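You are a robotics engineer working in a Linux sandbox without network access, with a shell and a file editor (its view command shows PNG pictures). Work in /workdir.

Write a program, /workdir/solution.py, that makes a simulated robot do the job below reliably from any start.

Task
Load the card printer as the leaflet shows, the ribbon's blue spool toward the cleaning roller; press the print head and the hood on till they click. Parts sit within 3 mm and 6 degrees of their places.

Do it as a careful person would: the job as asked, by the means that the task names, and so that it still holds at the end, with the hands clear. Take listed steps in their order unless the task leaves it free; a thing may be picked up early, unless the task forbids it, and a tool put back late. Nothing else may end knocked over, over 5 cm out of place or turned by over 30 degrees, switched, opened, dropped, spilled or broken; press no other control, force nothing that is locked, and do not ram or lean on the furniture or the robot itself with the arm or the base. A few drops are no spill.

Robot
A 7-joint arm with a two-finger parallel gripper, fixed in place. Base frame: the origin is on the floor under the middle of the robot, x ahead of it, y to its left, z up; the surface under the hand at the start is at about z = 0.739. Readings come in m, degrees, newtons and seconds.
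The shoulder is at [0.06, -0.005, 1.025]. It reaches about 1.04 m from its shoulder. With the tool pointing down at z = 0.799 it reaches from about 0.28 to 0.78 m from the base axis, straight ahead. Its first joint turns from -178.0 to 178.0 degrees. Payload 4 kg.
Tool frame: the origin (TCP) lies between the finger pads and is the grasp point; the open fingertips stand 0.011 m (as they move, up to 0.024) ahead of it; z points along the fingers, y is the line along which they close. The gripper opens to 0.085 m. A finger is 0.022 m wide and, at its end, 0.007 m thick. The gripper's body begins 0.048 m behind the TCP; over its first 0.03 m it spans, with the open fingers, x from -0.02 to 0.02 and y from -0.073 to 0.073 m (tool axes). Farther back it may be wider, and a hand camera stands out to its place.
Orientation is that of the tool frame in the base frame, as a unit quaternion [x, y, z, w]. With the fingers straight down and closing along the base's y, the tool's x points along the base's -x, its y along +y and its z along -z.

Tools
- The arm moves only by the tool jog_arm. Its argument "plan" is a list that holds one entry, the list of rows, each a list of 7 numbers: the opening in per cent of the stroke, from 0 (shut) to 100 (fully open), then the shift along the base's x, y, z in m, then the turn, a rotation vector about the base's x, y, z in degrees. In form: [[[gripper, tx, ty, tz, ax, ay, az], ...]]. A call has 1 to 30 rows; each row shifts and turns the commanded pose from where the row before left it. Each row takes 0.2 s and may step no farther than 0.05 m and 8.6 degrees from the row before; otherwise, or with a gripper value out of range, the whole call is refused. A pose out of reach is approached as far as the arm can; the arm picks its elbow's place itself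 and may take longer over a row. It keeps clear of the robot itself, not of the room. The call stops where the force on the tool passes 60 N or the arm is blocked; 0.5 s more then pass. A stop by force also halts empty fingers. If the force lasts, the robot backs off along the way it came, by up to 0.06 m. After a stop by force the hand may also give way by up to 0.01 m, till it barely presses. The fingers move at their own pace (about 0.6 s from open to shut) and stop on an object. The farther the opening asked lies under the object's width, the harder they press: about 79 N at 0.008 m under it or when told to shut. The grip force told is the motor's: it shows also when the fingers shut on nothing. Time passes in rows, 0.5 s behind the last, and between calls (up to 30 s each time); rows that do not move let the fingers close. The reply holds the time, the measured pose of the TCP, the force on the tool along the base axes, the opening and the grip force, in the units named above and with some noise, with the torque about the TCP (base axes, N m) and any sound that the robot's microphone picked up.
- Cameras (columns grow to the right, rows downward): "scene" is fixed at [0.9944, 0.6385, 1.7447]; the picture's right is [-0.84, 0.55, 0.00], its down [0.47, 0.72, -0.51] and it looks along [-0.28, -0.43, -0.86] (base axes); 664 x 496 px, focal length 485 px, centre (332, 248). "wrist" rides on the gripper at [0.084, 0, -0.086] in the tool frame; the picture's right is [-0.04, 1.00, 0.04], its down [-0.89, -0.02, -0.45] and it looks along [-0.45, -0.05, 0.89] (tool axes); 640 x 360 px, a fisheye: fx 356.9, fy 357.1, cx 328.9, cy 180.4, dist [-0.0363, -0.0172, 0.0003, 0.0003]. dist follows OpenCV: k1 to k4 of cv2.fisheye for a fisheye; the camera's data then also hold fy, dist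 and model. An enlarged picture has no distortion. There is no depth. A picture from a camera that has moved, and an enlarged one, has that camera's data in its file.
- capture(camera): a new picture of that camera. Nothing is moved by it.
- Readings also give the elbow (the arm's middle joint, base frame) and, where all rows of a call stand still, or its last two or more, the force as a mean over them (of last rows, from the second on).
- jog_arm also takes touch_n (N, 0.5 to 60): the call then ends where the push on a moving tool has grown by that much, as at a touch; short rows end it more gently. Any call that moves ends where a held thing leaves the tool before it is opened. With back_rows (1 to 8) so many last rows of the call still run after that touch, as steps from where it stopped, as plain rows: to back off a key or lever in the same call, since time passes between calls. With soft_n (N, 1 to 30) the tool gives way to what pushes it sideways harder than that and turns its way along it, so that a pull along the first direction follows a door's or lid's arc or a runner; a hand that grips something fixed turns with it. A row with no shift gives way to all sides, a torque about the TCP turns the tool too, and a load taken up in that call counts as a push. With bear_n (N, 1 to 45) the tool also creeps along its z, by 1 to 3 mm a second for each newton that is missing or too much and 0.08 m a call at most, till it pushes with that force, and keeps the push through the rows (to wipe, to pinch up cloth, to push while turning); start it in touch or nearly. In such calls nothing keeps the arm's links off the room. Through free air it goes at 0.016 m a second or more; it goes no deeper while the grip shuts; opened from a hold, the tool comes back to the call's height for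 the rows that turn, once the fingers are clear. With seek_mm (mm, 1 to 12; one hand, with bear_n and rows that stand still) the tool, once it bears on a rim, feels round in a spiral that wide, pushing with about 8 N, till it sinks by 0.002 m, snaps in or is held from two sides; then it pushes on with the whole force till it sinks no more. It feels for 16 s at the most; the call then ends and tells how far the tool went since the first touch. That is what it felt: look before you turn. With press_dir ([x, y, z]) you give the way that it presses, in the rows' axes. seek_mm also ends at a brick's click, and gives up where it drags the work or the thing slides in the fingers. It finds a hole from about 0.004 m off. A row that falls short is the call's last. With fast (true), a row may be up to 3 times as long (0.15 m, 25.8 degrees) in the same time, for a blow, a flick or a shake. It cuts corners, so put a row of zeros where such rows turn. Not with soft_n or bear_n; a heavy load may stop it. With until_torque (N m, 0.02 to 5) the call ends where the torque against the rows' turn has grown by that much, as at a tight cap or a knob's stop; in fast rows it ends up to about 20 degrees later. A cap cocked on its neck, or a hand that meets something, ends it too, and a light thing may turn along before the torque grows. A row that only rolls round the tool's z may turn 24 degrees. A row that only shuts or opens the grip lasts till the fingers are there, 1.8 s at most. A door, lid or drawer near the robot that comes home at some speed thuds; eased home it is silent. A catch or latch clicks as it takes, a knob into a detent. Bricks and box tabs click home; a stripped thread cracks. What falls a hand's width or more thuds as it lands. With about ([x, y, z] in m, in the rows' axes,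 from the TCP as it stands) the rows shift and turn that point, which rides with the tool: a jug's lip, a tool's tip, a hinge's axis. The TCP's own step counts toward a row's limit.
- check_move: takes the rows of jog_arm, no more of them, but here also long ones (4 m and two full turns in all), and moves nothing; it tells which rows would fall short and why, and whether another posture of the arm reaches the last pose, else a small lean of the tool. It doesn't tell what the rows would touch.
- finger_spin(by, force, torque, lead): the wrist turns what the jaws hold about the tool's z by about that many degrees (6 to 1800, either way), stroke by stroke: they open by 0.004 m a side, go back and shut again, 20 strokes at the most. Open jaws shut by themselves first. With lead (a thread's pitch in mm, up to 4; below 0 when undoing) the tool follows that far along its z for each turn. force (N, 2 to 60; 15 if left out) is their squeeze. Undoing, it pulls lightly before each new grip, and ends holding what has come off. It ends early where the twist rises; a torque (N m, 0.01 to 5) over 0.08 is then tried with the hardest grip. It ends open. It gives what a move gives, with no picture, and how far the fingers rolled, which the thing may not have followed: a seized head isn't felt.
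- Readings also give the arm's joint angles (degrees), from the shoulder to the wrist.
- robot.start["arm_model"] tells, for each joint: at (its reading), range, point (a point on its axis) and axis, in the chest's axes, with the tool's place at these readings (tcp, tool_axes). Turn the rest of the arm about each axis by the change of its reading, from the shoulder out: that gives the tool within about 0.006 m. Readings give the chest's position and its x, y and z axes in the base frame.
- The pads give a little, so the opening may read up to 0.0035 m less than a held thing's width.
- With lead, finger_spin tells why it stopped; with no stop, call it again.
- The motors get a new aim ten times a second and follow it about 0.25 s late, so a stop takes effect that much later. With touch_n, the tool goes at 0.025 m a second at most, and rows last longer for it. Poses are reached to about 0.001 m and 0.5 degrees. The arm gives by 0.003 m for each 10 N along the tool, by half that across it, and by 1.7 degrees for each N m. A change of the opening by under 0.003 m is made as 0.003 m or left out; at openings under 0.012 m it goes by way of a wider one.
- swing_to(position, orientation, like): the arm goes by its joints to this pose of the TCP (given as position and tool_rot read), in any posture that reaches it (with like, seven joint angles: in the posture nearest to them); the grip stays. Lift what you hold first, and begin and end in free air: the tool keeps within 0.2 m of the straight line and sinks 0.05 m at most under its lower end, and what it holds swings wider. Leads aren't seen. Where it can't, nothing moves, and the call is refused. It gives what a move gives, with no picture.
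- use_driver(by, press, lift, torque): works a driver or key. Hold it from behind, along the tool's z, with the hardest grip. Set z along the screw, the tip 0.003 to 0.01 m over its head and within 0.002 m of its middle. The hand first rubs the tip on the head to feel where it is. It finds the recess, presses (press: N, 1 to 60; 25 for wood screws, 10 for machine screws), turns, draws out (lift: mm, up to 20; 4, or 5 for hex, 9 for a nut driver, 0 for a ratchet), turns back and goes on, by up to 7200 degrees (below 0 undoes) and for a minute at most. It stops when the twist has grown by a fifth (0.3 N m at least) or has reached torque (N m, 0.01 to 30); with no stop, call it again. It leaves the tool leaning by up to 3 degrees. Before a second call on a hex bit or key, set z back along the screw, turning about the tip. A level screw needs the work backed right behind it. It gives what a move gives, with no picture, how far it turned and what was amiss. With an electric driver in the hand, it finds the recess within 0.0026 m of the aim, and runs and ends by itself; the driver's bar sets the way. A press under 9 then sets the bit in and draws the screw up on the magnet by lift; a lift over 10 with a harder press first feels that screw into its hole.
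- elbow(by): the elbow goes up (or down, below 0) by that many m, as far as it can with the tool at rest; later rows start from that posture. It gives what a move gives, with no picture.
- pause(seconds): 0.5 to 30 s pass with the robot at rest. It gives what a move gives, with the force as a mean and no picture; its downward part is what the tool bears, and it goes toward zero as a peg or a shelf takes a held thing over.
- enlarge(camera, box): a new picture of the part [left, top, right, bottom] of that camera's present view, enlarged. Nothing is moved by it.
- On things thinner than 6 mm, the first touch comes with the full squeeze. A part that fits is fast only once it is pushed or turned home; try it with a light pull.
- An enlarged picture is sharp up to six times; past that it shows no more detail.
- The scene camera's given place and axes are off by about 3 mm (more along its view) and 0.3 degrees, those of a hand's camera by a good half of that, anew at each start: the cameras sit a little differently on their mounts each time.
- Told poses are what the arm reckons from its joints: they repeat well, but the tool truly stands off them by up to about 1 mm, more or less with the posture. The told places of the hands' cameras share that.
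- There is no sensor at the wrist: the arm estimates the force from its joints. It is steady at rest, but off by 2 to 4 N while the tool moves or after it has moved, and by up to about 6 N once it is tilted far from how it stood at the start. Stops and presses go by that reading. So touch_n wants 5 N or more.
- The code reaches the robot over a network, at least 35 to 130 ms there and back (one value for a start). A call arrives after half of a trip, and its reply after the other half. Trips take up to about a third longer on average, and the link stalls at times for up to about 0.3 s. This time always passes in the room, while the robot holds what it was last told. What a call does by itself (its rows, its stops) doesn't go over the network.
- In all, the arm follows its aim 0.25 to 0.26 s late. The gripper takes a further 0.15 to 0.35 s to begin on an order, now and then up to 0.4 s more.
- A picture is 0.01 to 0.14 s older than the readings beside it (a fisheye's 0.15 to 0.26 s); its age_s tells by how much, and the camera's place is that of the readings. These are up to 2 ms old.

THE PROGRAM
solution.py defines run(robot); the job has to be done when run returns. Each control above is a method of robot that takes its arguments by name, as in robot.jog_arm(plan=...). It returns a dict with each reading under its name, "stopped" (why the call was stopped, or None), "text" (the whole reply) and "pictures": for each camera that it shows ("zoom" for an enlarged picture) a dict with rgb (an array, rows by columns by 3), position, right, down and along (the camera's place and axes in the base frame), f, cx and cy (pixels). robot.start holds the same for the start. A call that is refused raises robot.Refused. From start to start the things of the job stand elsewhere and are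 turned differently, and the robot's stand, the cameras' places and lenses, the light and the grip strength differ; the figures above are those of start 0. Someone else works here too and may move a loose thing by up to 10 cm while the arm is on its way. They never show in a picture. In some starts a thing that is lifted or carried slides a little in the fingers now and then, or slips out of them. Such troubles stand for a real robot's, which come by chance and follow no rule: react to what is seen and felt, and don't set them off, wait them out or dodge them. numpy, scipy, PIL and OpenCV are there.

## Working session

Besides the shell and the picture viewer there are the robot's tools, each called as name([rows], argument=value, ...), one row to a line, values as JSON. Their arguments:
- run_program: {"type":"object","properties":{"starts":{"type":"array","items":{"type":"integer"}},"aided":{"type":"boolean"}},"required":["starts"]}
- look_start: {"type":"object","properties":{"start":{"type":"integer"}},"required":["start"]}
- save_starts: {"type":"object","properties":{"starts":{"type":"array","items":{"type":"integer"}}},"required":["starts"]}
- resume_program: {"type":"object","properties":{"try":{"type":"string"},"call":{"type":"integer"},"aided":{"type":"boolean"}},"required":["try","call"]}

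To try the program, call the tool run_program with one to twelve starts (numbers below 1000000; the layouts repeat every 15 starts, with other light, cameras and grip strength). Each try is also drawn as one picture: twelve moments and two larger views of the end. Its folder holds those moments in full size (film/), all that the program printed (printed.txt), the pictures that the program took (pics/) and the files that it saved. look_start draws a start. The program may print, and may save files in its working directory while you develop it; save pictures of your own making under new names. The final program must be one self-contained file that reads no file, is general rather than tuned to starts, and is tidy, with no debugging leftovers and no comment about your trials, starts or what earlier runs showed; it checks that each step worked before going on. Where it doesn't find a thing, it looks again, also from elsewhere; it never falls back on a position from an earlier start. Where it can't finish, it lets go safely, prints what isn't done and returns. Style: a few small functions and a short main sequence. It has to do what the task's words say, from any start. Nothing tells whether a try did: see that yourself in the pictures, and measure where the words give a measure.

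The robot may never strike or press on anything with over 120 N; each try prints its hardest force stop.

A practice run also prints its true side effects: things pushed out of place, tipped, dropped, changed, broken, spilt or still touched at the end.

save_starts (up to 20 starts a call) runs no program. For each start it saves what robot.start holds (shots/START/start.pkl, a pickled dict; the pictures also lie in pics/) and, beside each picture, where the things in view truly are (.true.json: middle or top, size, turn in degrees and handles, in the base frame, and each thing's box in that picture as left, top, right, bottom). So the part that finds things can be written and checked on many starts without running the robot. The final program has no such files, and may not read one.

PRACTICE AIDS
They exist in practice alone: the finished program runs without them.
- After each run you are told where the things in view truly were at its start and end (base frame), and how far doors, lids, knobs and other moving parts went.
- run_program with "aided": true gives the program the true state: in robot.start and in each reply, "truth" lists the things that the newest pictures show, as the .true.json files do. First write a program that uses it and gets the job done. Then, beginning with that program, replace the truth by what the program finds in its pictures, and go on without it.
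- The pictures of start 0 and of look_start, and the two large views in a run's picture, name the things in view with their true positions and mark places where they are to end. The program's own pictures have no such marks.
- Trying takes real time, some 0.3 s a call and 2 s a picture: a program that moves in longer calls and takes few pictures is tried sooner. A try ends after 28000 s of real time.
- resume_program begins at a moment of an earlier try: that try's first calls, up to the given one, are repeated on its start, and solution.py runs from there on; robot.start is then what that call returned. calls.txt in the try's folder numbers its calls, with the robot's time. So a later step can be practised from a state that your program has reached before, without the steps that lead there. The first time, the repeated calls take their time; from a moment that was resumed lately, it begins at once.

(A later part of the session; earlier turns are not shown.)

```bash
cd /workdir/dev && ls && cat build.sh && cat p0_head.py p1_geometry.py p2_things.py
```

```text
build.sh
cal.py
cal2.py
cal3.py
carry.py
chk.py
col.py
dimfit.py
ed.py
feas.py
fit1.py
fit2.py
layouts.json
lib.py
lint.py
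lk.py
off.py
p0_head.py
p1_geometry.py
p2_things.py
p3_vision.py
p4_arm.py
p5_bench.py
p6_plan.py
p7_job.py
p8_run.py
p9_debug.py
t1.py
t2.py
t3.py
t4.py
tab.py
tab2.py
tint.py
tk.py
tr.py
u.py
vw.py
#!/bin/sh
cd /workdir/dev; cat p[0-8]_*.py > lib.py
if [ "$1" = final ]; then cp lib.py ../solution.py; else cat lib.py ${1:-p9_debug.py} > ../solution.py; fi
python3 -c "import ast;ast.parse(open('../solution.py').read())"; wc -l ../solution.py
"""Load the card printer: roller, ribbon, print head, hood, cards, weight and catcher, in that order.

Each thing is described by a few boxes and drums. These are found in the pictures by colour, fitted
to the pictures' edges, and used to plan grips and paths that touch nothing else.
"""
from contextlib import suppress
from dataclasses import dataclass, replace
from functools import cached_property, lru_cache
from itertools import islice, product
from operator import itemgetter

import cv2
import numpy as np
from numpy.linalg import inv, norm
from scipy.spatial.transform import Rotation

MM = 0.001
HAIR = 0.2 * MM
UP = np.array([0.0, 0.0, 1.0])


class Setback(Exception):
    """A step did not work out and has to be tried afresh."""


# ---------------------------------------------------------------- geometry

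def shift(x=0.0, y=0.0, z=0.0):
    pose = np.eye(4)
    pose[:3, 3] = x, y, z
    return pose


def turn(x=0.0, y=0.0, z=0.0):
    """Pose of a rotation vector in degrees."""
    pose = np.eye(4)
    pose[:3, :3] = cv2.Rodrigues(np.radians([x, y, z], dtype=float))[0]
    return pose


def frame(x, y, z, origin):
    return np.r_[np.c_[x, y, z, origin], [[0, 0, 0, 1.0]]]


def nudge(step):
    return shift(*step[:3]) @ turn(*step[3:6])


def apply(pose, points):
    return points @ pose[:3, :3].T + pose[:3, 3]


def unit(vectors):
    return vectors / np.maximum(norm(vectors, axis=-1, keepdims=True), 1e-12)


def difference(start, end):
    """Shift (m) and turn (degrees), along the base's axes, from one pose to another."""
    rotation = Rotation.from_matrix(end[:3, :3] @ start[:3, :3].T)
    return end[:3, 3] - start[:3, 3], rotation.as_rotvec(degrees=True)


def spread(low, high, spacing):
    """Points strung evenly between two ends, which are left out."""
    count = max(1, round(norm(high - low) / spacing))
    return low + np.outer((np.arange(count) + 0.5) / count, high - low)


class Solid:
    """A convex outline in mm, drawn out along an axis."""

    def __init__(self, paint, outline, span, axis):
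        self.paint = paint
        low, high = (np.roll(np.c_[outline, [end] * len(outline)], axis + 1, 1) * MM for end in sorted(span))
        up = np.eye(3)[axis]
        sides = unit(np.cross(np.roll(low, -1, 0) - low, up))
        self.corners = np.r_[low, high]
        self.normals = np.r_[sides, [up, -up]]
        self.offsets = (self.corners @ self.normals.T).max(0)
        self.edges = [edge for i in range(len(outline)) for edge in (
            (low[i - 1], low[i], sides[i - 1], -up), (high[i - 1], high[i], sides[i - 1], up),
            (low[i], high[i], sides[i - 1], sides[i]))]

    def distance(self, points):
        """Exact for a box, a lower bound otherwise; negative inside."""
        heights = self.normals @ points.T - self.offsets[:, None]
        if len(self.normals) != 6:
            return heights.max(0)
        return norm(np.maximum(heights, 0), axis=0) + np.minimum(heights.max(0), 0)

    def enter(self, points, rays):
        """Share of each ray's length at which it enters the solid; infinite where it misses."""
        room, rate = self.offsets[:, None] - self.normals @ points.T, self.normals @ rays.T + 1e-12
        first = np.where(rate < 0, room / rate, 0).max(0)
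        last = np.where(rate > 0, room / rate, 1).min(0)
        return np.where(first < last, first, np.inf)

    def skin(self, spacing):
        """Points over the surface, with their normals."""
        low, high = self.corners.min(0), self.corners.max(0)
        axes = [spread(low[i:i + 1], high[i:i + 1], spacing)[:, 0] for i in range(3)]
        found = []
        for axis, sign in product(range(3), (-1, 1)):
            starts = np.array(list(product(*[[sign] if i == axis else axes[i] for i in range(3)])))
            ray = -2.0 * sign * np.eye(3)[[axis]]
            share = self.enter(starts, ray)
            points = starts[share < 1] + share[share < 1, None] * ray
            normals = self.normals[(points @ self.normals.T - self.offsets).argmax(1)]
            found.append(np.c_[points, normals][sign * normals[:, axis] > 0.7])
        return np.concatenate(found)


class Shape:
    """A union of solids, with sample points on its skin and on its edges."""

    def __init__(self, pieces):
        self.solids = [Solid(*piece) for piece in pieces]
        self.corners = np.concatenate([solid.corners for solid in self.solids])
        self.middle = (self.corners.min(0) + self.corners.max(0)) / 2
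        self.size = np.ptp(self.corners, axis=0)
        self.radius = norm(self.corners - self.middle, axis=1).max()
        spacing = max(2.5 * MM, self.radius / 32)
        skin = np.concatenate([solid.skin(1.5 * spacing) for solid in self.solids])
        skin = skin[self.paint_at(skin[:, :3] + HAIR * skin[:, 3:]) < 0]
        self.skin, self.normals = np.split(np.random.default_rng(0).permutation(skin), 2, 1)
        self.paints = self.paint_at(self.skin - HAIR * self.normals)
        edges = np.array([(point, unit(b - a), left, right) for solid in self.solids
                          for a, b, left, right in solid.edges for point in spread(a, b, spacing)])
        self.edges = edges[self.stand_out(edges, HAIR) & self.stand_out(edges, 2 * MM)]

    def stand_out(self, edges, probe):
        """Which edges are neither buried nor mere seams in a face, judged at that distance from them."""
        own, beside, across, opposite = (self.paint_at(edges[:, 0] + probe * (i * edges[:, 2] + j * edges[:, 3]))
                                         for i, j in ((-1, -1), (1, -1), (-1, 1), (1, 1)))
        buried = (beside >= 0) & (across >= 0) & (opposite >= 0)
        seam = (opposite < 0) & (own >= 0) & ((beside == own) != (across == own))
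        return ~buried & ~seam

    def paint_at(self, points):
        paints = np.full(len(points), -1)
        for solid in self.solids:
            paints[solid.distance(points) < 0] = solid.paint
        return paints

    def distance(self, points):
        return np.min([solid.distance(points) for solid in self.solids], 0)

    def hides(self, points, eye):
        starts = points + MM * unit(eye - points)
        return np.any([solid.enter(starts, eye - starts) < 1 for solid in self.solids], 0)


def box(paint, x, y, z):
    """A span given as one number reaches that far to both sides."""
    (x0, x1), (y0, y1), z = (sorted(span) if np.ndim(span) else (-span, span) for span in (x, y, z))
    return [(paint, [(x0, y0), (x1, y0), (x1, y1), (x0, y1)], z, 2)]


def pair(paint, x, y, z):
    return box(paint, x, y, z) + box(paint, x, (-y[0], -y[1]), z)


def drum(paint, middle, radius, span, axis):
    angles = np.linspace(0, 2 * np.pi, 24, endpoint=False)
    return [(paint, middle + radius * np.c_[np.cos(angles), np.sin(angles)], span, axis)]


@dataclass(frozen=True, eq=False)
class Thing:
    """A shape at its size and place."""

    name: str
    shape: Shape
    pose: np.ndarray
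    scale: float = 1.0

    def outward(self, points):
        return apply(self.pose, points * self.scale)

    def inward(self, points):
        return (points - self.pose[:3, 3]) @ self.pose[:3, :3] / self.scale

    @cached_property
    def middle(self):
        return self.outward(self.shape.middle)

    @property
    def radius(self):
        return self.shape.radius * self.scale

    @property
    def foot(self):
        """The point under its middle at the height of its lowest corner."""
        return np.array([*self.middle[:2], self.outward(self.shape.corners)[:, 2].min()])

    def near(self, pose, distance, angle):
        return norm(self.at(pose).middle - self.middle) < distance and norm(difference(self.pose, pose)[1]) < angle

    def at(self, pose):
        return replace(self, pose=pose)

    def stepped(self, step):
        """Shifted and turned along the base's axes, and grown by the seventh number."""
        origin = self.pose[:3, 3]
        return replace(self, pose=shift(*origin) @ nudge(step) @ shift(*-origin) @ self.pose,
                       scale=self.scale * (1 + step[6]))

    def resting(self, attitude, spot):
        """Turned as given, with its foot on the spot."""
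        turned = self.at(frame(*attitude[:3, :3].T, (0, 0, 0)))
        return self.at(shift(*(spot - turned.foot)) @ turned.pose)

    def distance(self, points, within=0.1):
        distances = np.full(len(points), within)
        local = self.inward(points)
        near = (abs(local - self.shape.middle) < self.shape.size / 2 + within).all(1)
        if near.any():
            distances[near] = np.minimum(self.shape.distance(local[near]) * self.scale, within)
        return distances

    def plainness(self, edges, eye):
        """How plainly edges should show: fully on the contour, faintly at other corners, else not at all."""
        facing = np.einsum("ik,ijk->ij", self.inward(eye) - edges[:, 0], edges[:, 2:])
        return np.where(facing.prod(1) < 0, 1, 0.35 * ((edges[:, 2] * edges[:, 3]).sum(1) < 0.8))

    def hides(self, points, eye):
        hidden = norm(np.cross(self.middle - eye, unit(points - eye)), axis=1) < self.radius
        if hidden.any():
            hidden[hidden] = self.shape.hides(self.inward(points[hidden]), self.inward(eye))
        return hidden


# ---------------------------------------------------------------- the things, in mm at nominal size

TABLE, WHITE, DARK, GREEN, BLUE, PINK, CYAN, ORANGE, METAL, SLATE, BROWN, PALE = range(12)


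def printer_pieces():
    """The printer, with x from the card hopper to the output tray."""
    stations = (-196.5, -192.8, -167.5, -131.5, -106.2, -86, -61, -48, 25, 44, 77, 90.5)
    openings = (0, 27.5, 56, 27.5, 0, 40.5, 0, 44.5, 55.5, 44.5, 0)
    deck = sum((pair(WHITE, x, (half, 65), (24, 86.5)) for *x, half in zip(stations, stations[1:], openings)), [])
    shell = (pair(WHITE, (-196.5, 90.5), (65, 75), (24, 88))
             + box(WHITE, (-206.5, -196.5), 65, (24, 88)) + box(WHITE, (90.5, 100.5), 65, (24, 88))
             + sum((drum(WHITE, corner, 10, (24, 88), 2) for corner in product((-196.5, 90.5), (-65, 65))), []))
    floors = (box(DARK, (-192.8, -106.2), 27.5, (24, 46)) + pair(WHITE, (-167.5, -131.5), (27.5, 56), (24, 50))
              + box(DARK, (-86, -61), 40.5, (24, 60))
              + box(DARK, (-48, 77), 44.5, (24, 46)) + pair(WHITE, (25, 44), (44.5, 55.5), (24, 79)))
    pins = pair(DARK, (-89, -85.3), (47, 61.7), (86.5, 93.5)) + pair(DARK, (81.3, 85), (47, 61.7), (86.5, 93.5))
    tray = (pair(DARK, (97, 206.5), (30.5, 40), (0, 23)) + box(DARK, (97, 106), 30.5, (0, 23))
            + box(DARK, (199, 206.5), 30.5, (0, 23)) + box(DARK, (106, 199), 30.5, (0, 14)))
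    return deck + shell + floors + pins + tray


def spool(ribbon, hub, x, radius):
    return (drum(ribbon, (21, x), radius - 1.4, (-30, 30), 1)
            + drum(hub, (21, x), radius, (30, 40.6), 1) + drum(hub, (21, x), radius, (-40.6, -30), 1))


PIECES = {
    "printer": printer_pieces(),
    "leaflet": [(WHITE, [(-89, 1.5), (-86.4, 0), (55.9, 246.5), (53.3, 248)], (-196, 196), 0),
                (WHITE, [(-86.4, 0), (90, 0), (-16, 122)], (-196, 196), 0)],
    "head rest": box(BROWN, 24.7, 44.7, (0, 18)),
    "cleaning roller": (box(GREEN, 11.7, 39.7, (25, 28)) + pair(GREEN, 11.7, (36.1, 39.7), (0, 25))
                        + box(GREEN, 6, 15.7, (28, 49.6)) + drum(PALE, (12, 0), 9.8, (-36.1, 36.1), 1)),
    "ribbon cassette": (pair(DARK, 61.7, (40.6, 43.6), (0, 31.4)) + box(DARK, (-15.4, -2.6), 40.6, (30, 42))
                        + box(DARK, (-15.4, -2.6), 16.6, (42, 65.4))
                        + spool(PINK, BLUE, -40, 20) + spool(DARK, WHITE, 45, 12)
                        + box(PINK, (-19, 2), 30, (3.2, 3.7)) + box(CYAN, (2, 23), 30, (3.2, 3.7))),
    "print head": box(METAL, 7.7, 31.7, (0, 24)) + box(METAL, 8.7, 54.8, (24, 32.8)) + box(ORANGE, 5.7, 14.8, (32.8, 54.6)),
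    "hood": box(SLATE, 90.4, 65.5, (0, 31.7)) + box(SLATE, 29.5, 7.8, (31.7, 57.3)),
    "card stack": box(WHITE, 42.6, 26.8, (0, 37.8)),
    "card weight": box(METAL, 42.2, 26.5, (0, 3.9)) + drum(DARK, (0, 0), 11, (3.9, 26), 2),
    "card catcher": (pair(BLUE, 45.7, (27.5, 29.7), (0, 35.8)) + box(BLUE, (43.5, 45.7), 27.5, (0, 35.8))
                     + box(BLUE, (-45.7, -43.5), 27.5, (0, 35.8)) + box(BLUE, 43.5, 27.5, (0, 3))),
}


@dataclass(frozen=True)
class Handle:
    middle: tuple           # x and y of an upright piece that the jaws can close on
    halves: tuple           # its half sizes along x and y
    floors: tuple           # heights that the fingertips may reach down to
    closings: range         # directions (degrees from x) along which the jaws may close
    squeeze: float = 12     # how far under its width the jaws are sent
    cost: float = 0


@dataclass(frozen=True)
class Part:
    seat: tuple             # x and z of its foot in the printer
    depth: float            # how far it sinks from the first contact to its seat
    handles: list
    turns: tuple = (0, 180)  # ways round in which it may be seated
    leans: tuple = (0,)     # angles about its x from which it settles into its seat by itself
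    clicks: bool = False


ANY_WAY, ALONG_X, ALONG_Y = range(0, 180, 15), [0], [90]
PARTS = {
    "cleaning roller": Part((-73.5, 60), 28, [Handle((0, 0), (6, 15.7), (31,), ANY_WAY)]),
    "ribbon cassette": Part((14.5, 46), 42, [Handle((-9, 0), (6.4, 16.6), (45,), ANY_WAY)], turns=(0,)),
    "print head": Part((34.5, 55), 33, [Handle((0, 0), (5.7, 14.8), (35,), ALONG_X + ALONG_Y)], clicks=True),
    "hood": Part((-2, 88), 7, [Handle((0, 0), (29.5, 7.8), (35,), ALONG_X + ALONG_Y)], clicks=True),
    "card stack": Part((-149.5, 46), 42, [Handle((0, 0), (42.6, 26.8), (16, 22), ALONG_Y, squeeze=5)]),
    "card weight": Part((-149.5, 84), 4, [Handle((0, 0), (11, 11), (8,), ANY_WAY)]),
    "card catcher": Part((152.5, 14), 10, [Handle((0, 0), (45.7, 29.7), (14, 22), ALONG_Y, squeeze=4),
                                           *(Handle((x, 0), (1.1, 20), (16,), ALONG_X, cost=60) for x in (-44.6, 44.6))],
                         leans=(0, -9, 9)),
}

# The ways in which the loose things may lie about.
UPRIGHT, ON_SIDE, ON_END = np.eye(4), turn(y=-90), turn(x=90)
ATTITUDES = {name: [UPRIGHT] for name in PARTS} | {
    "cleaning roller": [UPRIGHT, ON_SIDE], "print head": [turn(y=-88), UPRIGHT], "head rest": [UPRIGHT, ON_SIDE, ON_END]}
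TUMBLED = [UPRIGHT] + [turn(x=tilt) @ turn(z=side) for tilt, step in ((20, 45), (42, 45), (66, 90), (90, 90)) for side in range(0, 360, step)]

# Points over a finger's pad, from the middle of its tip.
PAD = MM * np.array(list(product(range(-10, 11, 2), [0], range(-35, 0, 2))))


def fingertip(gap):
    """How far the fingertips stand ahead of the tool's origin (mm) at an opening (mm)."""
    return np.sqrt(57 ** 2 - (gap / 2 - 6) ** 2) - 32.7


@lru_cache(maxsize=None)
def hand_shape(gap):
    """Gripper and cameras in the tool frame, at an opening in whole mm."""
    tip, pad = fingertip(gap), gap / 2
    fingers = (pair(DARK, 11, (pad, pad + 7), (tip - 38, tip)) + pair(DARK, 8, (pad + 7, pad + 13.5), (tip - 38, tip - 5))
               + pair(DARK, 15, (pad, pad + 33), (tip - 56, tip - 38))
               + pair(DARK, 20, (0, 63 + gap / 8), (-98, tip - 56)))
    body = drum(DARK, (0, 0), 38, (-200, -98), 2) + box(DARK, (-56, -30), 18, (-123, -83))
    cameras = box(DARK, (38, 112), 25, (-128, -88)) + box(DARK, (35, 80), 47, (-169, -138))
    return Shape(fingers + body + cameras)


@lru_cache(maxsize=None)
def link_shape(length):
    return Shape(drum(WHITE, (0, 0), 50, (-45, length), 2))


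def link(start, end):
    """One of the arm's links."""
    z = unit(end - start)
    x = unit(np.cross(z, (0.1, 1, 0.1)))
    return Thing("arm", link_shape(round(norm(end - start) / MM, -1)), frame(x, np.cross(z, x), z, start))
```

```bash
cd /workdir/dev && cat p3_vision.py p4_arm.py
```

```text
# ---------------------------------------------------------------- seeing

# Mean and spread of each paint's lightness, red less green and blue less green, relative to the table.
TINTS = np.array([
    [(-0.1, 0.0, 0.0), (0.35, 0.016, 0.02)], [(0.38, 0.05, 0.05), (0.22, 0.02, 0.022)],
    [(-0.85, 0.035, 0.065), (0.4, 0.03, 0.035)], [(-0.65, -0.19, -0.13), (0.4, 0.06, 0.07)],
    [(-0.75, -0.07, 0.3), (0.5, 0.06, 0.08)], [(-0.45, 0.36, 0.2), (0.4, 0.1, 0.06)],
    [(-0.95, -0.2, 0.16), (0.45, 0.08, 0.05)], [(-0.35, 0.33, -0.12), (0.3, 0.07, 0.06)],
    [(0.05, 0.04, 0.045), (0.5, 0.02, 0.026)], [(-0.6, 0.01, 0.095), (0.35, 0.022, 0.028)],
    [(-0.32, 0.16, -0.05), (0.3, 0.04, 0.04)], [(-0.15, -0.03, 0.11), (0.45, 0.04, 0.045)]], np.float32)

# Leeway of a fit: shifts (m), turns (degrees) and growth.
FIXED = np.full(7, 1e-7)
SLIDING = np.array([0.02, 0.02, 1e-7, 1e-7, 1e-7, 10, 1e-7])
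UNSIZED = np.array([0.02, 0.02, 0.01, 0.02, 0.02, 10, 0.05])
FREE = np.array([0.005, 0.005, 0.005, 5, 5, 5, 1e-7])
MOUNT_ERROR = {"wrist": np.repeat([0.002, 0.004, 0.25], (2, 1, 3)), "scene": np.repeat([0.005, 0.01, 0.4], (2, 1, 3))}
ARM_ERROR = {"wrist": np.repeat([0.0006, 0.06], 3)}


def camera_pose(picture):
    return frame(picture["right"], picture["down"], picture["along"], picture["position"])


class View:
    """An undistorted picture with its camera's place."""

    def __init__(self, camera, picture, mount, limbs, table_colour):
        self.camera, self.mount, self.limbs, self.table_colour = camera, mount, limbs, table_colour
        self.told = camera_pose(picture)
        self.focal, self.centre = picture["f"], np.array([picture["cx"], picture["cy"]]) - 0.5
        self.image = cv2.GaussianBlur(picture["rgb"].astype(np.float32), (0, 0), 0.9)
        self.size = np.array(self.image.shape[1::-1])

    @property
    def pose(self):
        return self.told @ self.mount

    @property
    def eye(self):
        return self.pose[:3, 3]

    def project(self, points):
        local = apply(inv(self.pose), points)
        return local[..., :2] / np.maximum(local[..., 2:], 1e-4) * self.focal + self.centre

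    def frames(self, pixels):
        return ((pixels > 3) & (pixels < self.size - 4)).all(-1)

    def shows(self, points, things):
        shown = self.frames(self.project(points))
        for thing in (*things, *self.limbs):
            shown[shown] = ~thing.hides(points[shown], self.eye)
        return shown

    def uncovered(self, things):
        """A mask of the picture without its border, the hand and these things."""
        mask = np.pad(np.ones(self.size[::-1] - 2, np.float32), 1)
        for thing in (*things, *self.limbs):
            for corners in (thing.outward(solid.corners) for solid in thing.shape.solids):
                if ((corners - self.eye) @ self.pose[:3, 2] > 5 * MM).all():
                    cv2.fillConvexPoly(mask, cv2.convexHull(self.project(corners).round().astype(np.int32)), 0)
        return mask

    def cells(self, pixels):
        """Rows and columns of the picture at these pixels."""
        whole = np.clip(pixels + 0.5, 0, self.size - 1).astype(int)
        return whole[..., 1], whole[..., 0]

    @cached_property
    def paints(self):
        """For each paint, a map of how well the pixels suit it, from 0 to 1."""
        red, green, blue = np.moveaxis(self.image / self.table_colour, -1, 0)
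        total = red + green + blue + 0.15
        tint = np.stack([np.log(total / 3.15), (red - green) / total, (blue - green) / total], -1)
        odds = np.array([np.exp(-0.5 * (((tint - mean) / width) ** 2).sum(-1)) / width.prod() for mean, width in TINTS])
        maps = odds / (odds + odds[TABLE] + odds.max(0) / 30 + 1)
        maps[TABLE] = odds[TABLE] / (odds[TABLE] + odds[1:].max(0) + 10)
        return maps * self.uncovered([])

    def suits(self, paints, points):
        return self.paints[(paints, *self.cells(self.project(points)))]

    def outline(self, thing, others):
        """The thing's edge samples that this view should show."""
        edges = thing.shape.edges[thing.plainness(thing.shape.edges, self.eye) > 0]
        return edges[self.shows(thing.outward(edges[:, 0]), [thing, *others])]

    def match(self, thing, edges, reach):
        """Looks across each edge for a step of colour: its direction, offset, strength and the span searched."""
        points = thing.outward(edges[:, 0])
        pixels = self.project(points)
        along = unit(self.project(thing.outward(edges[:, 0] + MM * edges[:, 1])) - pixels)
        across = along[:, ::-1] * (1, -1)
        span = max(2.0, reach * self.focal / np.median(norm(points - self.eye, axis=1)))
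        offsets = np.arange(-round(2 * span) - 2, round(2 * span) + 3) / 2
        lines = pixels[:, None] + offsets[:, None] * across[:, None]
        colours = np.mean([cv2.remap(self.image, (lines + side * along[:, None]).astype(np.float32), None,
                                     cv2.INTER_LINEAR, borderMode=cv2.BORDER_REPLICATE) for side in range(-2, 3)], 0)
        slope = norm(colours[:, 2:] - colours[:, :-2], axis=2)
        before, here, after = slope[:, :-2], slope[:, 1:-1], slope[:, 2:]
        peaks = here * ((here >= before) & (here > after))
        best = np.arange(len(edges)), (np.sqrt(peaks) * np.exp(-(offsets[2:-2] / span) ** 2)).argmax(1)
        fraction = (before - after)[best] / np.minimum((before - 2 * here + after)[best], -1e-6)
        return across, offsets[2:-2][best[1]] + np.clip(fraction, -1, 1) / 4, np.clip((peaks[best] - 2) / 4, 0, 1), span


def fit(leeways, views, others=(), reaches=(5, 4, 3, 2, 1.5, 1, 1), sway=None):
    """Moves things, each within its leeway, till their edges lie on those of the pictures.

    The cameras named in sway may move as well; the views keep that correction.
    """
    first, sway = list(leeways), sway or {}
    things, mounts = first, [view.mount for view in views]
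    widths = np.concatenate([*leeways.values(), *sway.values()])
    columns = {camera: 7 * len(first) + 6 * i + np.arange(6) for i, camera in enumerate(sway)}
    steps = np.zeros(len(widths))
    for count, reach in enumerate(reaches):
        if count % 3 == 0:
            outlines = [(i, view, view.outline(thing, [*others, *things[:i], *things[i + 1:]]))
                        for i, thing in enumerate(things) for view in views]
        stiffness, pull = np.diag(widths ** -2), -steps / widths ** 2
        for i, view, edges in outlines:
            if not len(edges):
                continue
            across, offsets, strengths, span = view.match(things[i], edges, reach * MM)
            points = things[i].outward(edges[:, 0])
            local, arms = apply(inv(view.pose), points), points - things[i].pose[:3, 3]
            gain = np.c_[across, -(across * local[:, :2]).sum(1) / local[:, 2]] * view.focal / local[:, 2:]
            base_gain = gain @ view.pose[:3, :3].T
            rates = np.zeros((len(edges), len(widths)))
            rates[:, 7 * i:7 * i + 7] = np.c_[base_gain, np.radians(np.cross(arms, base_gain)), (base_gain * arms).sum(1)]
            if view.camera in sway:
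                rates[:, columns[view.camera]] = -np.c_[gain, np.radians(np.cross(local, gain))]
            weights = 0.15 * strengths * things[i].plainness(edges, view.eye) / (1 + (3 * offsets / span) ** 2)
            stiffness += rates.T @ (rates * weights[:, None])
            pull += rates.T @ (weights * offsets)
        steps += np.linalg.solve(stiffness, pull)
        things = [thing.stepped(steps[7 * i:7 * i + 7]) for i, thing in enumerate(first)]
        for view, mount in zip(views, mounts):
            if view.camera in sway:
                view.mount = mount @ nudge(steps[columns[view.camera]])
    return things


def likeness(thing, views, others=()):
    """How well the pictures bear out the thing's edges and colours at this place, from 0 to 1."""
    hits, weights, colours = [np.zeros(10)], [np.ones(10)], [np.zeros(5)]
    for view in views:
        outline = view.outline(thing, others)
        if len(outline):
            _, offsets, strengths, span = view.match(thing, outline, MM)
            hits.append(strengths * (abs(offsets) < 0.6 * span))
            weights.append(np.maximum(hits[-1], thing.plainness(outline, view.eye)))
        points = thing.outward(thing.shape.skin[:800])
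        shown = view.shows(points, [thing, *others]) & (thing.shape.normals[:800] @ thing.pose[2, :3] > 0.3)
        colours.append(view.suits(thing.shape.paints[:800][shown], points[shown]))
    return np.concatenate(hits).sum() / np.concatenate(weights).sum() * np.concatenate(colours).mean()


def grid(middle, half_x, half_y, spacing):
    xs, ys = (np.arange(-half, half + spacing / 2, spacing) for half in (half_x, half_y))
    return middle + np.array(list(product(xs, ys, [0.0])))


def stencil(thing):
    """Points on top of a thing with their paints, and points on the table round it."""
    skin, normals = thing.outward(thing.shape.skin), thing.shape.normals @ thing.pose[:3, :3].T
    top = (normals[:, 2] > 0.3) & ~thing.hides(skin, thing.middle + 100 * UP)
    flat = skin[top] * (1, 1, 0)
    ring = flat + unit(flat) * (0.006 + thing.radius / 10)
    ring = ring[~thing.hides(flat + 0.8 * (ring - flat), thing.middle + 100 * UP)]
    count = int(40 + 600 * thing.radius)
    return skin[top][:count], thing.shape.paints[top][:count], ring[:count // 2]


def guesses(thing, attitude, spots, views, others, count):
    """The places at which the thing's colours fit best, if it rests in this attitude on one of the spots."""
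    model = thing.resting(attitude, (0, 0, 0))
    top, paints, ring = stencil(model)
    masks = [view.uncovered(others) for view in views]

    def agreement(points, paints):
        cells = [view.cells(view.project(points)) for view in views]
        suited = sum((view.paints[(paints, *cell)] * mask[cell]).mean(-1) for view, mask, cell in zip(views, masks, cells))
        return suited / (0.2 + sum(mask[cell].mean(-1) for mask, cell in zip(masks, cells)))

    core = spots[:, None] + top[:12] * (0.4, 0.4, 1)
    spots = spots[sum(agreement(core, paint) for paint in set(paints)) > 0.4]
    yaws = np.arange(0, 360, np.clip(0.6 / thing.radius, 5, 12))
    scores = np.stack([agreement(spots[:, None] + apply(turn(z=yaw), top), paints) ** 2
                       * (0.3 + 0.7 * bare(spots[:, None] + apply(turn(z=yaw), ring), views).mean(1)) for yaw in yaws], 1)
    found = []
    while len(found) < count and scores.max(initial=0) > 0.05:
        spot, yaw = np.unravel_index(scores.argmax(), scores.shape)
        found.append(model.at(shift(*spots[spot]) @ turn(z=yaws[yaw]) @ model.pose))
        alike = abs((yaws - yaws[yaw] + 180) % 360 - 180) < 25
        scores[np.ix_(norm(spots - spots[spot], axis=1) < min(thing.radius / 3, 0.02), alike)] = 0
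        scores[norm(spots - spots[spot], axis=1) < thing.radius] *= 0.9
    return found


def bare(points, views):
    """How surely some picture shows the bare table at these points, from 0 to 1."""
    return np.max([view.suits(TABLE, points) for view in views], 0)


def table_edges(middle, views):
    """The table's two axes and its span along each; its ends are the first lines on which its colour breaks off."""
    spots, probe = grid(middle, 0.55, 1.1, 0.005), 0.012
    turns, shares = np.array([turn(z=yaw)[:3, :2].T for yaw in np.arange(-15, 15.1, 0.5)]), []
    for side in (-1, 1):
        level, breaks = 0, 0
        for view in views:
            inner, outer = (view.cells(view.project(spots + (0, side * way, 0))) for way in (-probe, probe))
            on_table = view.paints[TABLE][inner] * view.uncovered([])[outer]
            contrast = norm(view.image[outer] - view.image[inner], axis=1) / norm(view.table_colour)
            level, breaks = level + on_table, breaks + on_table * np.maximum(1 - view.paints[TABLE][outer], contrast > 0.1)
        lines = (side * turns[:, 1] @ (spots - middle).T / 0.005).clip(0, 219).astype(int)
        shares.append([np.bincount(line, breaks, 220) / (np.bincount(line, level, 220) + 20) for line in lines])
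    best = (np.array(shares) ** 4).sum((0, 2)).argmax()
    low, high = (np.argmax(np.r_[share[best], 1] > 0.55) * 0.005 + probe for share in shares)
    across, along = turns[best] @ (spots[bare(spots, views) > 0.8] - middle).T
    sides = np.percentile(across[(-low < along) & (along < high)], (0.5, 99.5))
    return turns[best], (turns[best] @ middle)[:, None] + [sides, (-low, high)]


def best_fit(candidates, leeway, views, others, reaches=(7, 5, 4, 3, 2, 1.5, 1, 1)):
    """Fits each candidate; gives the best likeness and the thing that has it."""
    fitted = [fit({thing: leeway}, views, others, reaches)[0] for thing in candidates]
    return max(((likeness(thing, views, others), thing) for thing in fitted), key=itemgetter(0), default=(0, None))


def track(thing, leeway, views, others):
    """Like best_fit, starting from the thing, and then from all round it for as long as that clearly helps."""
    hops = np.diag([MM] * 3 + [1.2] * 3 + [0])[leeway > np.repeat([2 * MM, 2, 1], (3, 3, 1))]
    reaches = (4, 3, 2, 1.5, 1, 1)
    score, thing = best_fit([thing], leeway, views, others, reaches)
    for hop, skipped in ((6, 0), (2, 3)):
        while True:
            better, found = best_fit(map(thing.stepped, hop * np.r_[hops, -hops]), leeway, views, others, reaches[skipped:])
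            way, rotation = norm(found.middle - thing.middle) / MM, norm(difference(thing.pose, found.pose)[1])
            if better < score * (1 + way / 25 + rotation / 50) + 0.005:
                break
            score, thing = better, found
    return score, thing


# ---------------------------------------------------------------- the arm

STROKE = 85
LINK_RADIUS = 0.052


class Arm:
    """The robot's kinematics and its plain moves."""

    def __init__(self, robot):
        self.robot, self.reading, self.opening, self.clicked = robot, robot.start, STROKE, False
        self.aim, model = self.tool[:3, 3], robot.start["arm_model"]
        self.chest = frame(*robot.start["chest axes"], robot.start["chest position"])
        self.zero, self.pivots, self.axes, self.limits = (np.array(model[key]) for key in ("at", "point", "axis", "range"))
        self.home = frame(*model["tool_axes"], model["tcp"])
        (self.shoulder, elbow, wrist), tool = self.skeleton(np.zeros(7))
        self.shoulder[:2] = apply(self.chest, self.pivots[0])[:2]
        self.upper, self.fore, self.hand = np.diff([self.shoulder[2], elbow[2], wrist[2], tool[2, 3]])

    @property
    def tool(self):
        return frame(*Rotation.from_quat(self.reading["tool_rot"]).as_matrix().T, self.reading["position"])

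    @property
    def joints(self):
        return np.array(self.reading["joint angles"])

    @property
    def force(self):
        return np.array(self.reading.get("mean force", self.reading["wrist_force"]))

    @property
    def holding(self):
        return self.gap > self.opening + 0.8 and self.reading["gripper_force"] > 5

    @property
    def gap(self):
        return float(np.clip(self.reading["finger_gap"] / MM, 0, STROKE))

    def skeleton(self, joints):
        """Shoulder, elbow and wrist, and the tool's pose."""
        chain, pivots = self.chest, []
        for pivot, axis, angle in zip(self.pivots, self.axes, joints - self.zero):
            pivots.append(apply(chain, pivot))
            chain = chain @ shift(*pivot) @ turn(*unit(axis) * angle) @ shift(*-pivot)
        return np.array(pivots[1::2]), chain @ self.home

    def limbs(self):
        """The hand and the links, as they stand in the cameras' way."""
        shoulder, elbow, wrist = self.skeleton(self.joints)[0]
        return [Thing("hand", hand_shape(round(self.gap)), self.tool),
                link(shoulder, elbow), link(elbow, wrist), link(wrist, wrist + 0.11 * self.tool[:3, 2])]

    def postures(self, tools):
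        """Joint angles with the elbow straight up for a stack of tool poses; NaN where out of reach."""
        x, y, z = (tools[:, :3, 3] - self.hand * tools[:, :3, 2] - self.shoulder).T
        heading, out = np.arctan2(y, x), np.hypot(x, y)
        with np.errstate(invalid="ignore"):
            bend = np.arccos((out ** 2 + z ** 2 - self.upper ** 2 - self.fore ** 2) / (2 * self.upper * self.fore))
        lean = np.arctan2(out, z) - np.arctan2(self.fore * np.sin(bend), self.upper + self.fore * np.cos(bend))
        forearm = Rotation.from_euler("ZY", np.nan_to_num(np.c_[heading, lean + bend])).as_matrix()
        wrist = forearm.transpose(0, 2, 1) @ tools[:, :3, :3] * (-1, -1, 1)
        sign = np.where(wrist[:, 0, 2] < 0, -1, 1)
        twist = -np.arctan2(sign * wrist[:, 1, 2], sign * wrist[:, 0, 2])
        roll = -np.arctan2(sign * wrist[:, 2, 1], -sign * wrist[:, 2, 0])
        return np.degrees(np.c_[heading, lean, 0 * bend, bend, twist, sign * np.arccos(wrist[:, 2, 2].clip(-1, 1)), roll])

    def strain(self, tools):
        """A cost for nearing the joints' ends or a straight wrist; infinite where a pose can't be taken."""
        joints = self.postures(tools)
        room = np.minimum(joints - self.limits[:, 0], self.limits[:, 1] - joints)
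        cost = (np.maximum(np.array([20, 20, 20, 38, 20, 15, 25]) - room, 0) ** 2).sum(1) / 8
        cost += np.maximum(18 - abs(joints[:, 5]), 0) ** 2 / 8
        return np.where((room > [5, 5, 5, 10, 5, 4, 8]).all(1), cost, np.inf)

    def ways_up(self, joints):
        """Chains of postures that lift the tool straight up and then by the shoulder, with the heights they reach."""
        tools = np.array([shift(z=height) for height in (0.05, 0.1)]) @ self.skeleton(joints)[1]
        lifts = [lift for lift in self.postures(tools)[np.isfinite(self.strain(tools))] if norm(lift - joints) < 60]
        for lift, angle in product([joints, *lifts], (0, 2, 4, 7, 10, 14, 20, 30, 42)):
            raised = lift - angle * np.eye(7)[1]
            yield self.skeleton(raised)[1][2, 3], [joints, lift, raised]

    def swing(self, joints):
        """Goes to a posture by the joints, in smaller steps if that is refused; False if the move was stopped."""
        tool = self.skeleton(joints)[1]
        try:
            self.reading = self.robot.swing_to(position=tool[:3, 3].tolist(), like=joints.tolist(),
                                               orientation=Rotation.from_matrix(tool[:3, :3]).as_quat().tolist())
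        except self.robot.Refused:
            if norm(joints - self.joints) < 25:
                return self.glide(tool)
            return all(self.swing(posture) for posture in np.linspace(self.joints, joints, 3)[1:])
        self.aim = (self.tool if self.reading["stopped"] else tool)[:3, 3]
        return not self.reading["stopped"]

    def jog(self, steps, **options):
        rows = [[100 * self.opening / STROKE, *map(float, step)] for step in steps]
        self.reading = self.robot.jog_arm(plan=[rows], **options)
        self.clicked |= any(sound in self.reading.get("heard", "") for sound in ("snap", "click"))
        self.aim = self.tool[:3, 3] if self.reading["stopped"] else self.aim + np.sum(steps, 0)[:3]
        return not self.reading["stopped"]

    def glide(self, goal, speed=0.06, **options):
        """Goes straight to a pose at about that speed (m/s); False if the move was stopped."""
        way, rotation = difference(self.tool, goal)
        count = int(np.clip(np.ceil(max(norm(way) / (0.2 * speed), norm(rotation) / 4)), 1, 28))
        return self.jog([np.r_[way, rotation] / count] * count + [np.zeros(6)] * 2, **options)

    def line_up(self, goal):
        """Goes to a pose and makes up for what the arm falls short."""
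        for _ in range(4):
            self.glide(goal, speed=0.02)
            if norm(difference(self.tool, goal)[0][:2]) < 0.5 * MM:
                break

    def rise(self, height, **options):
        return self.glide(shift(z=height) @ self.tool, **options)

    def ease(self):
        """Takes back the part of the last push by which the arm has only given way."""
        self.jog([np.r_[self.tool[:3, 3] - self.aim, 0, 0, 0] / 3] * 3)

    def set_jaws(self, opening):
        self.opening = float(np.clip(opening, 0, STROKE))
        self.settle()

    def settle(self):
        self.jog([np.zeros(6)] * 3)
```

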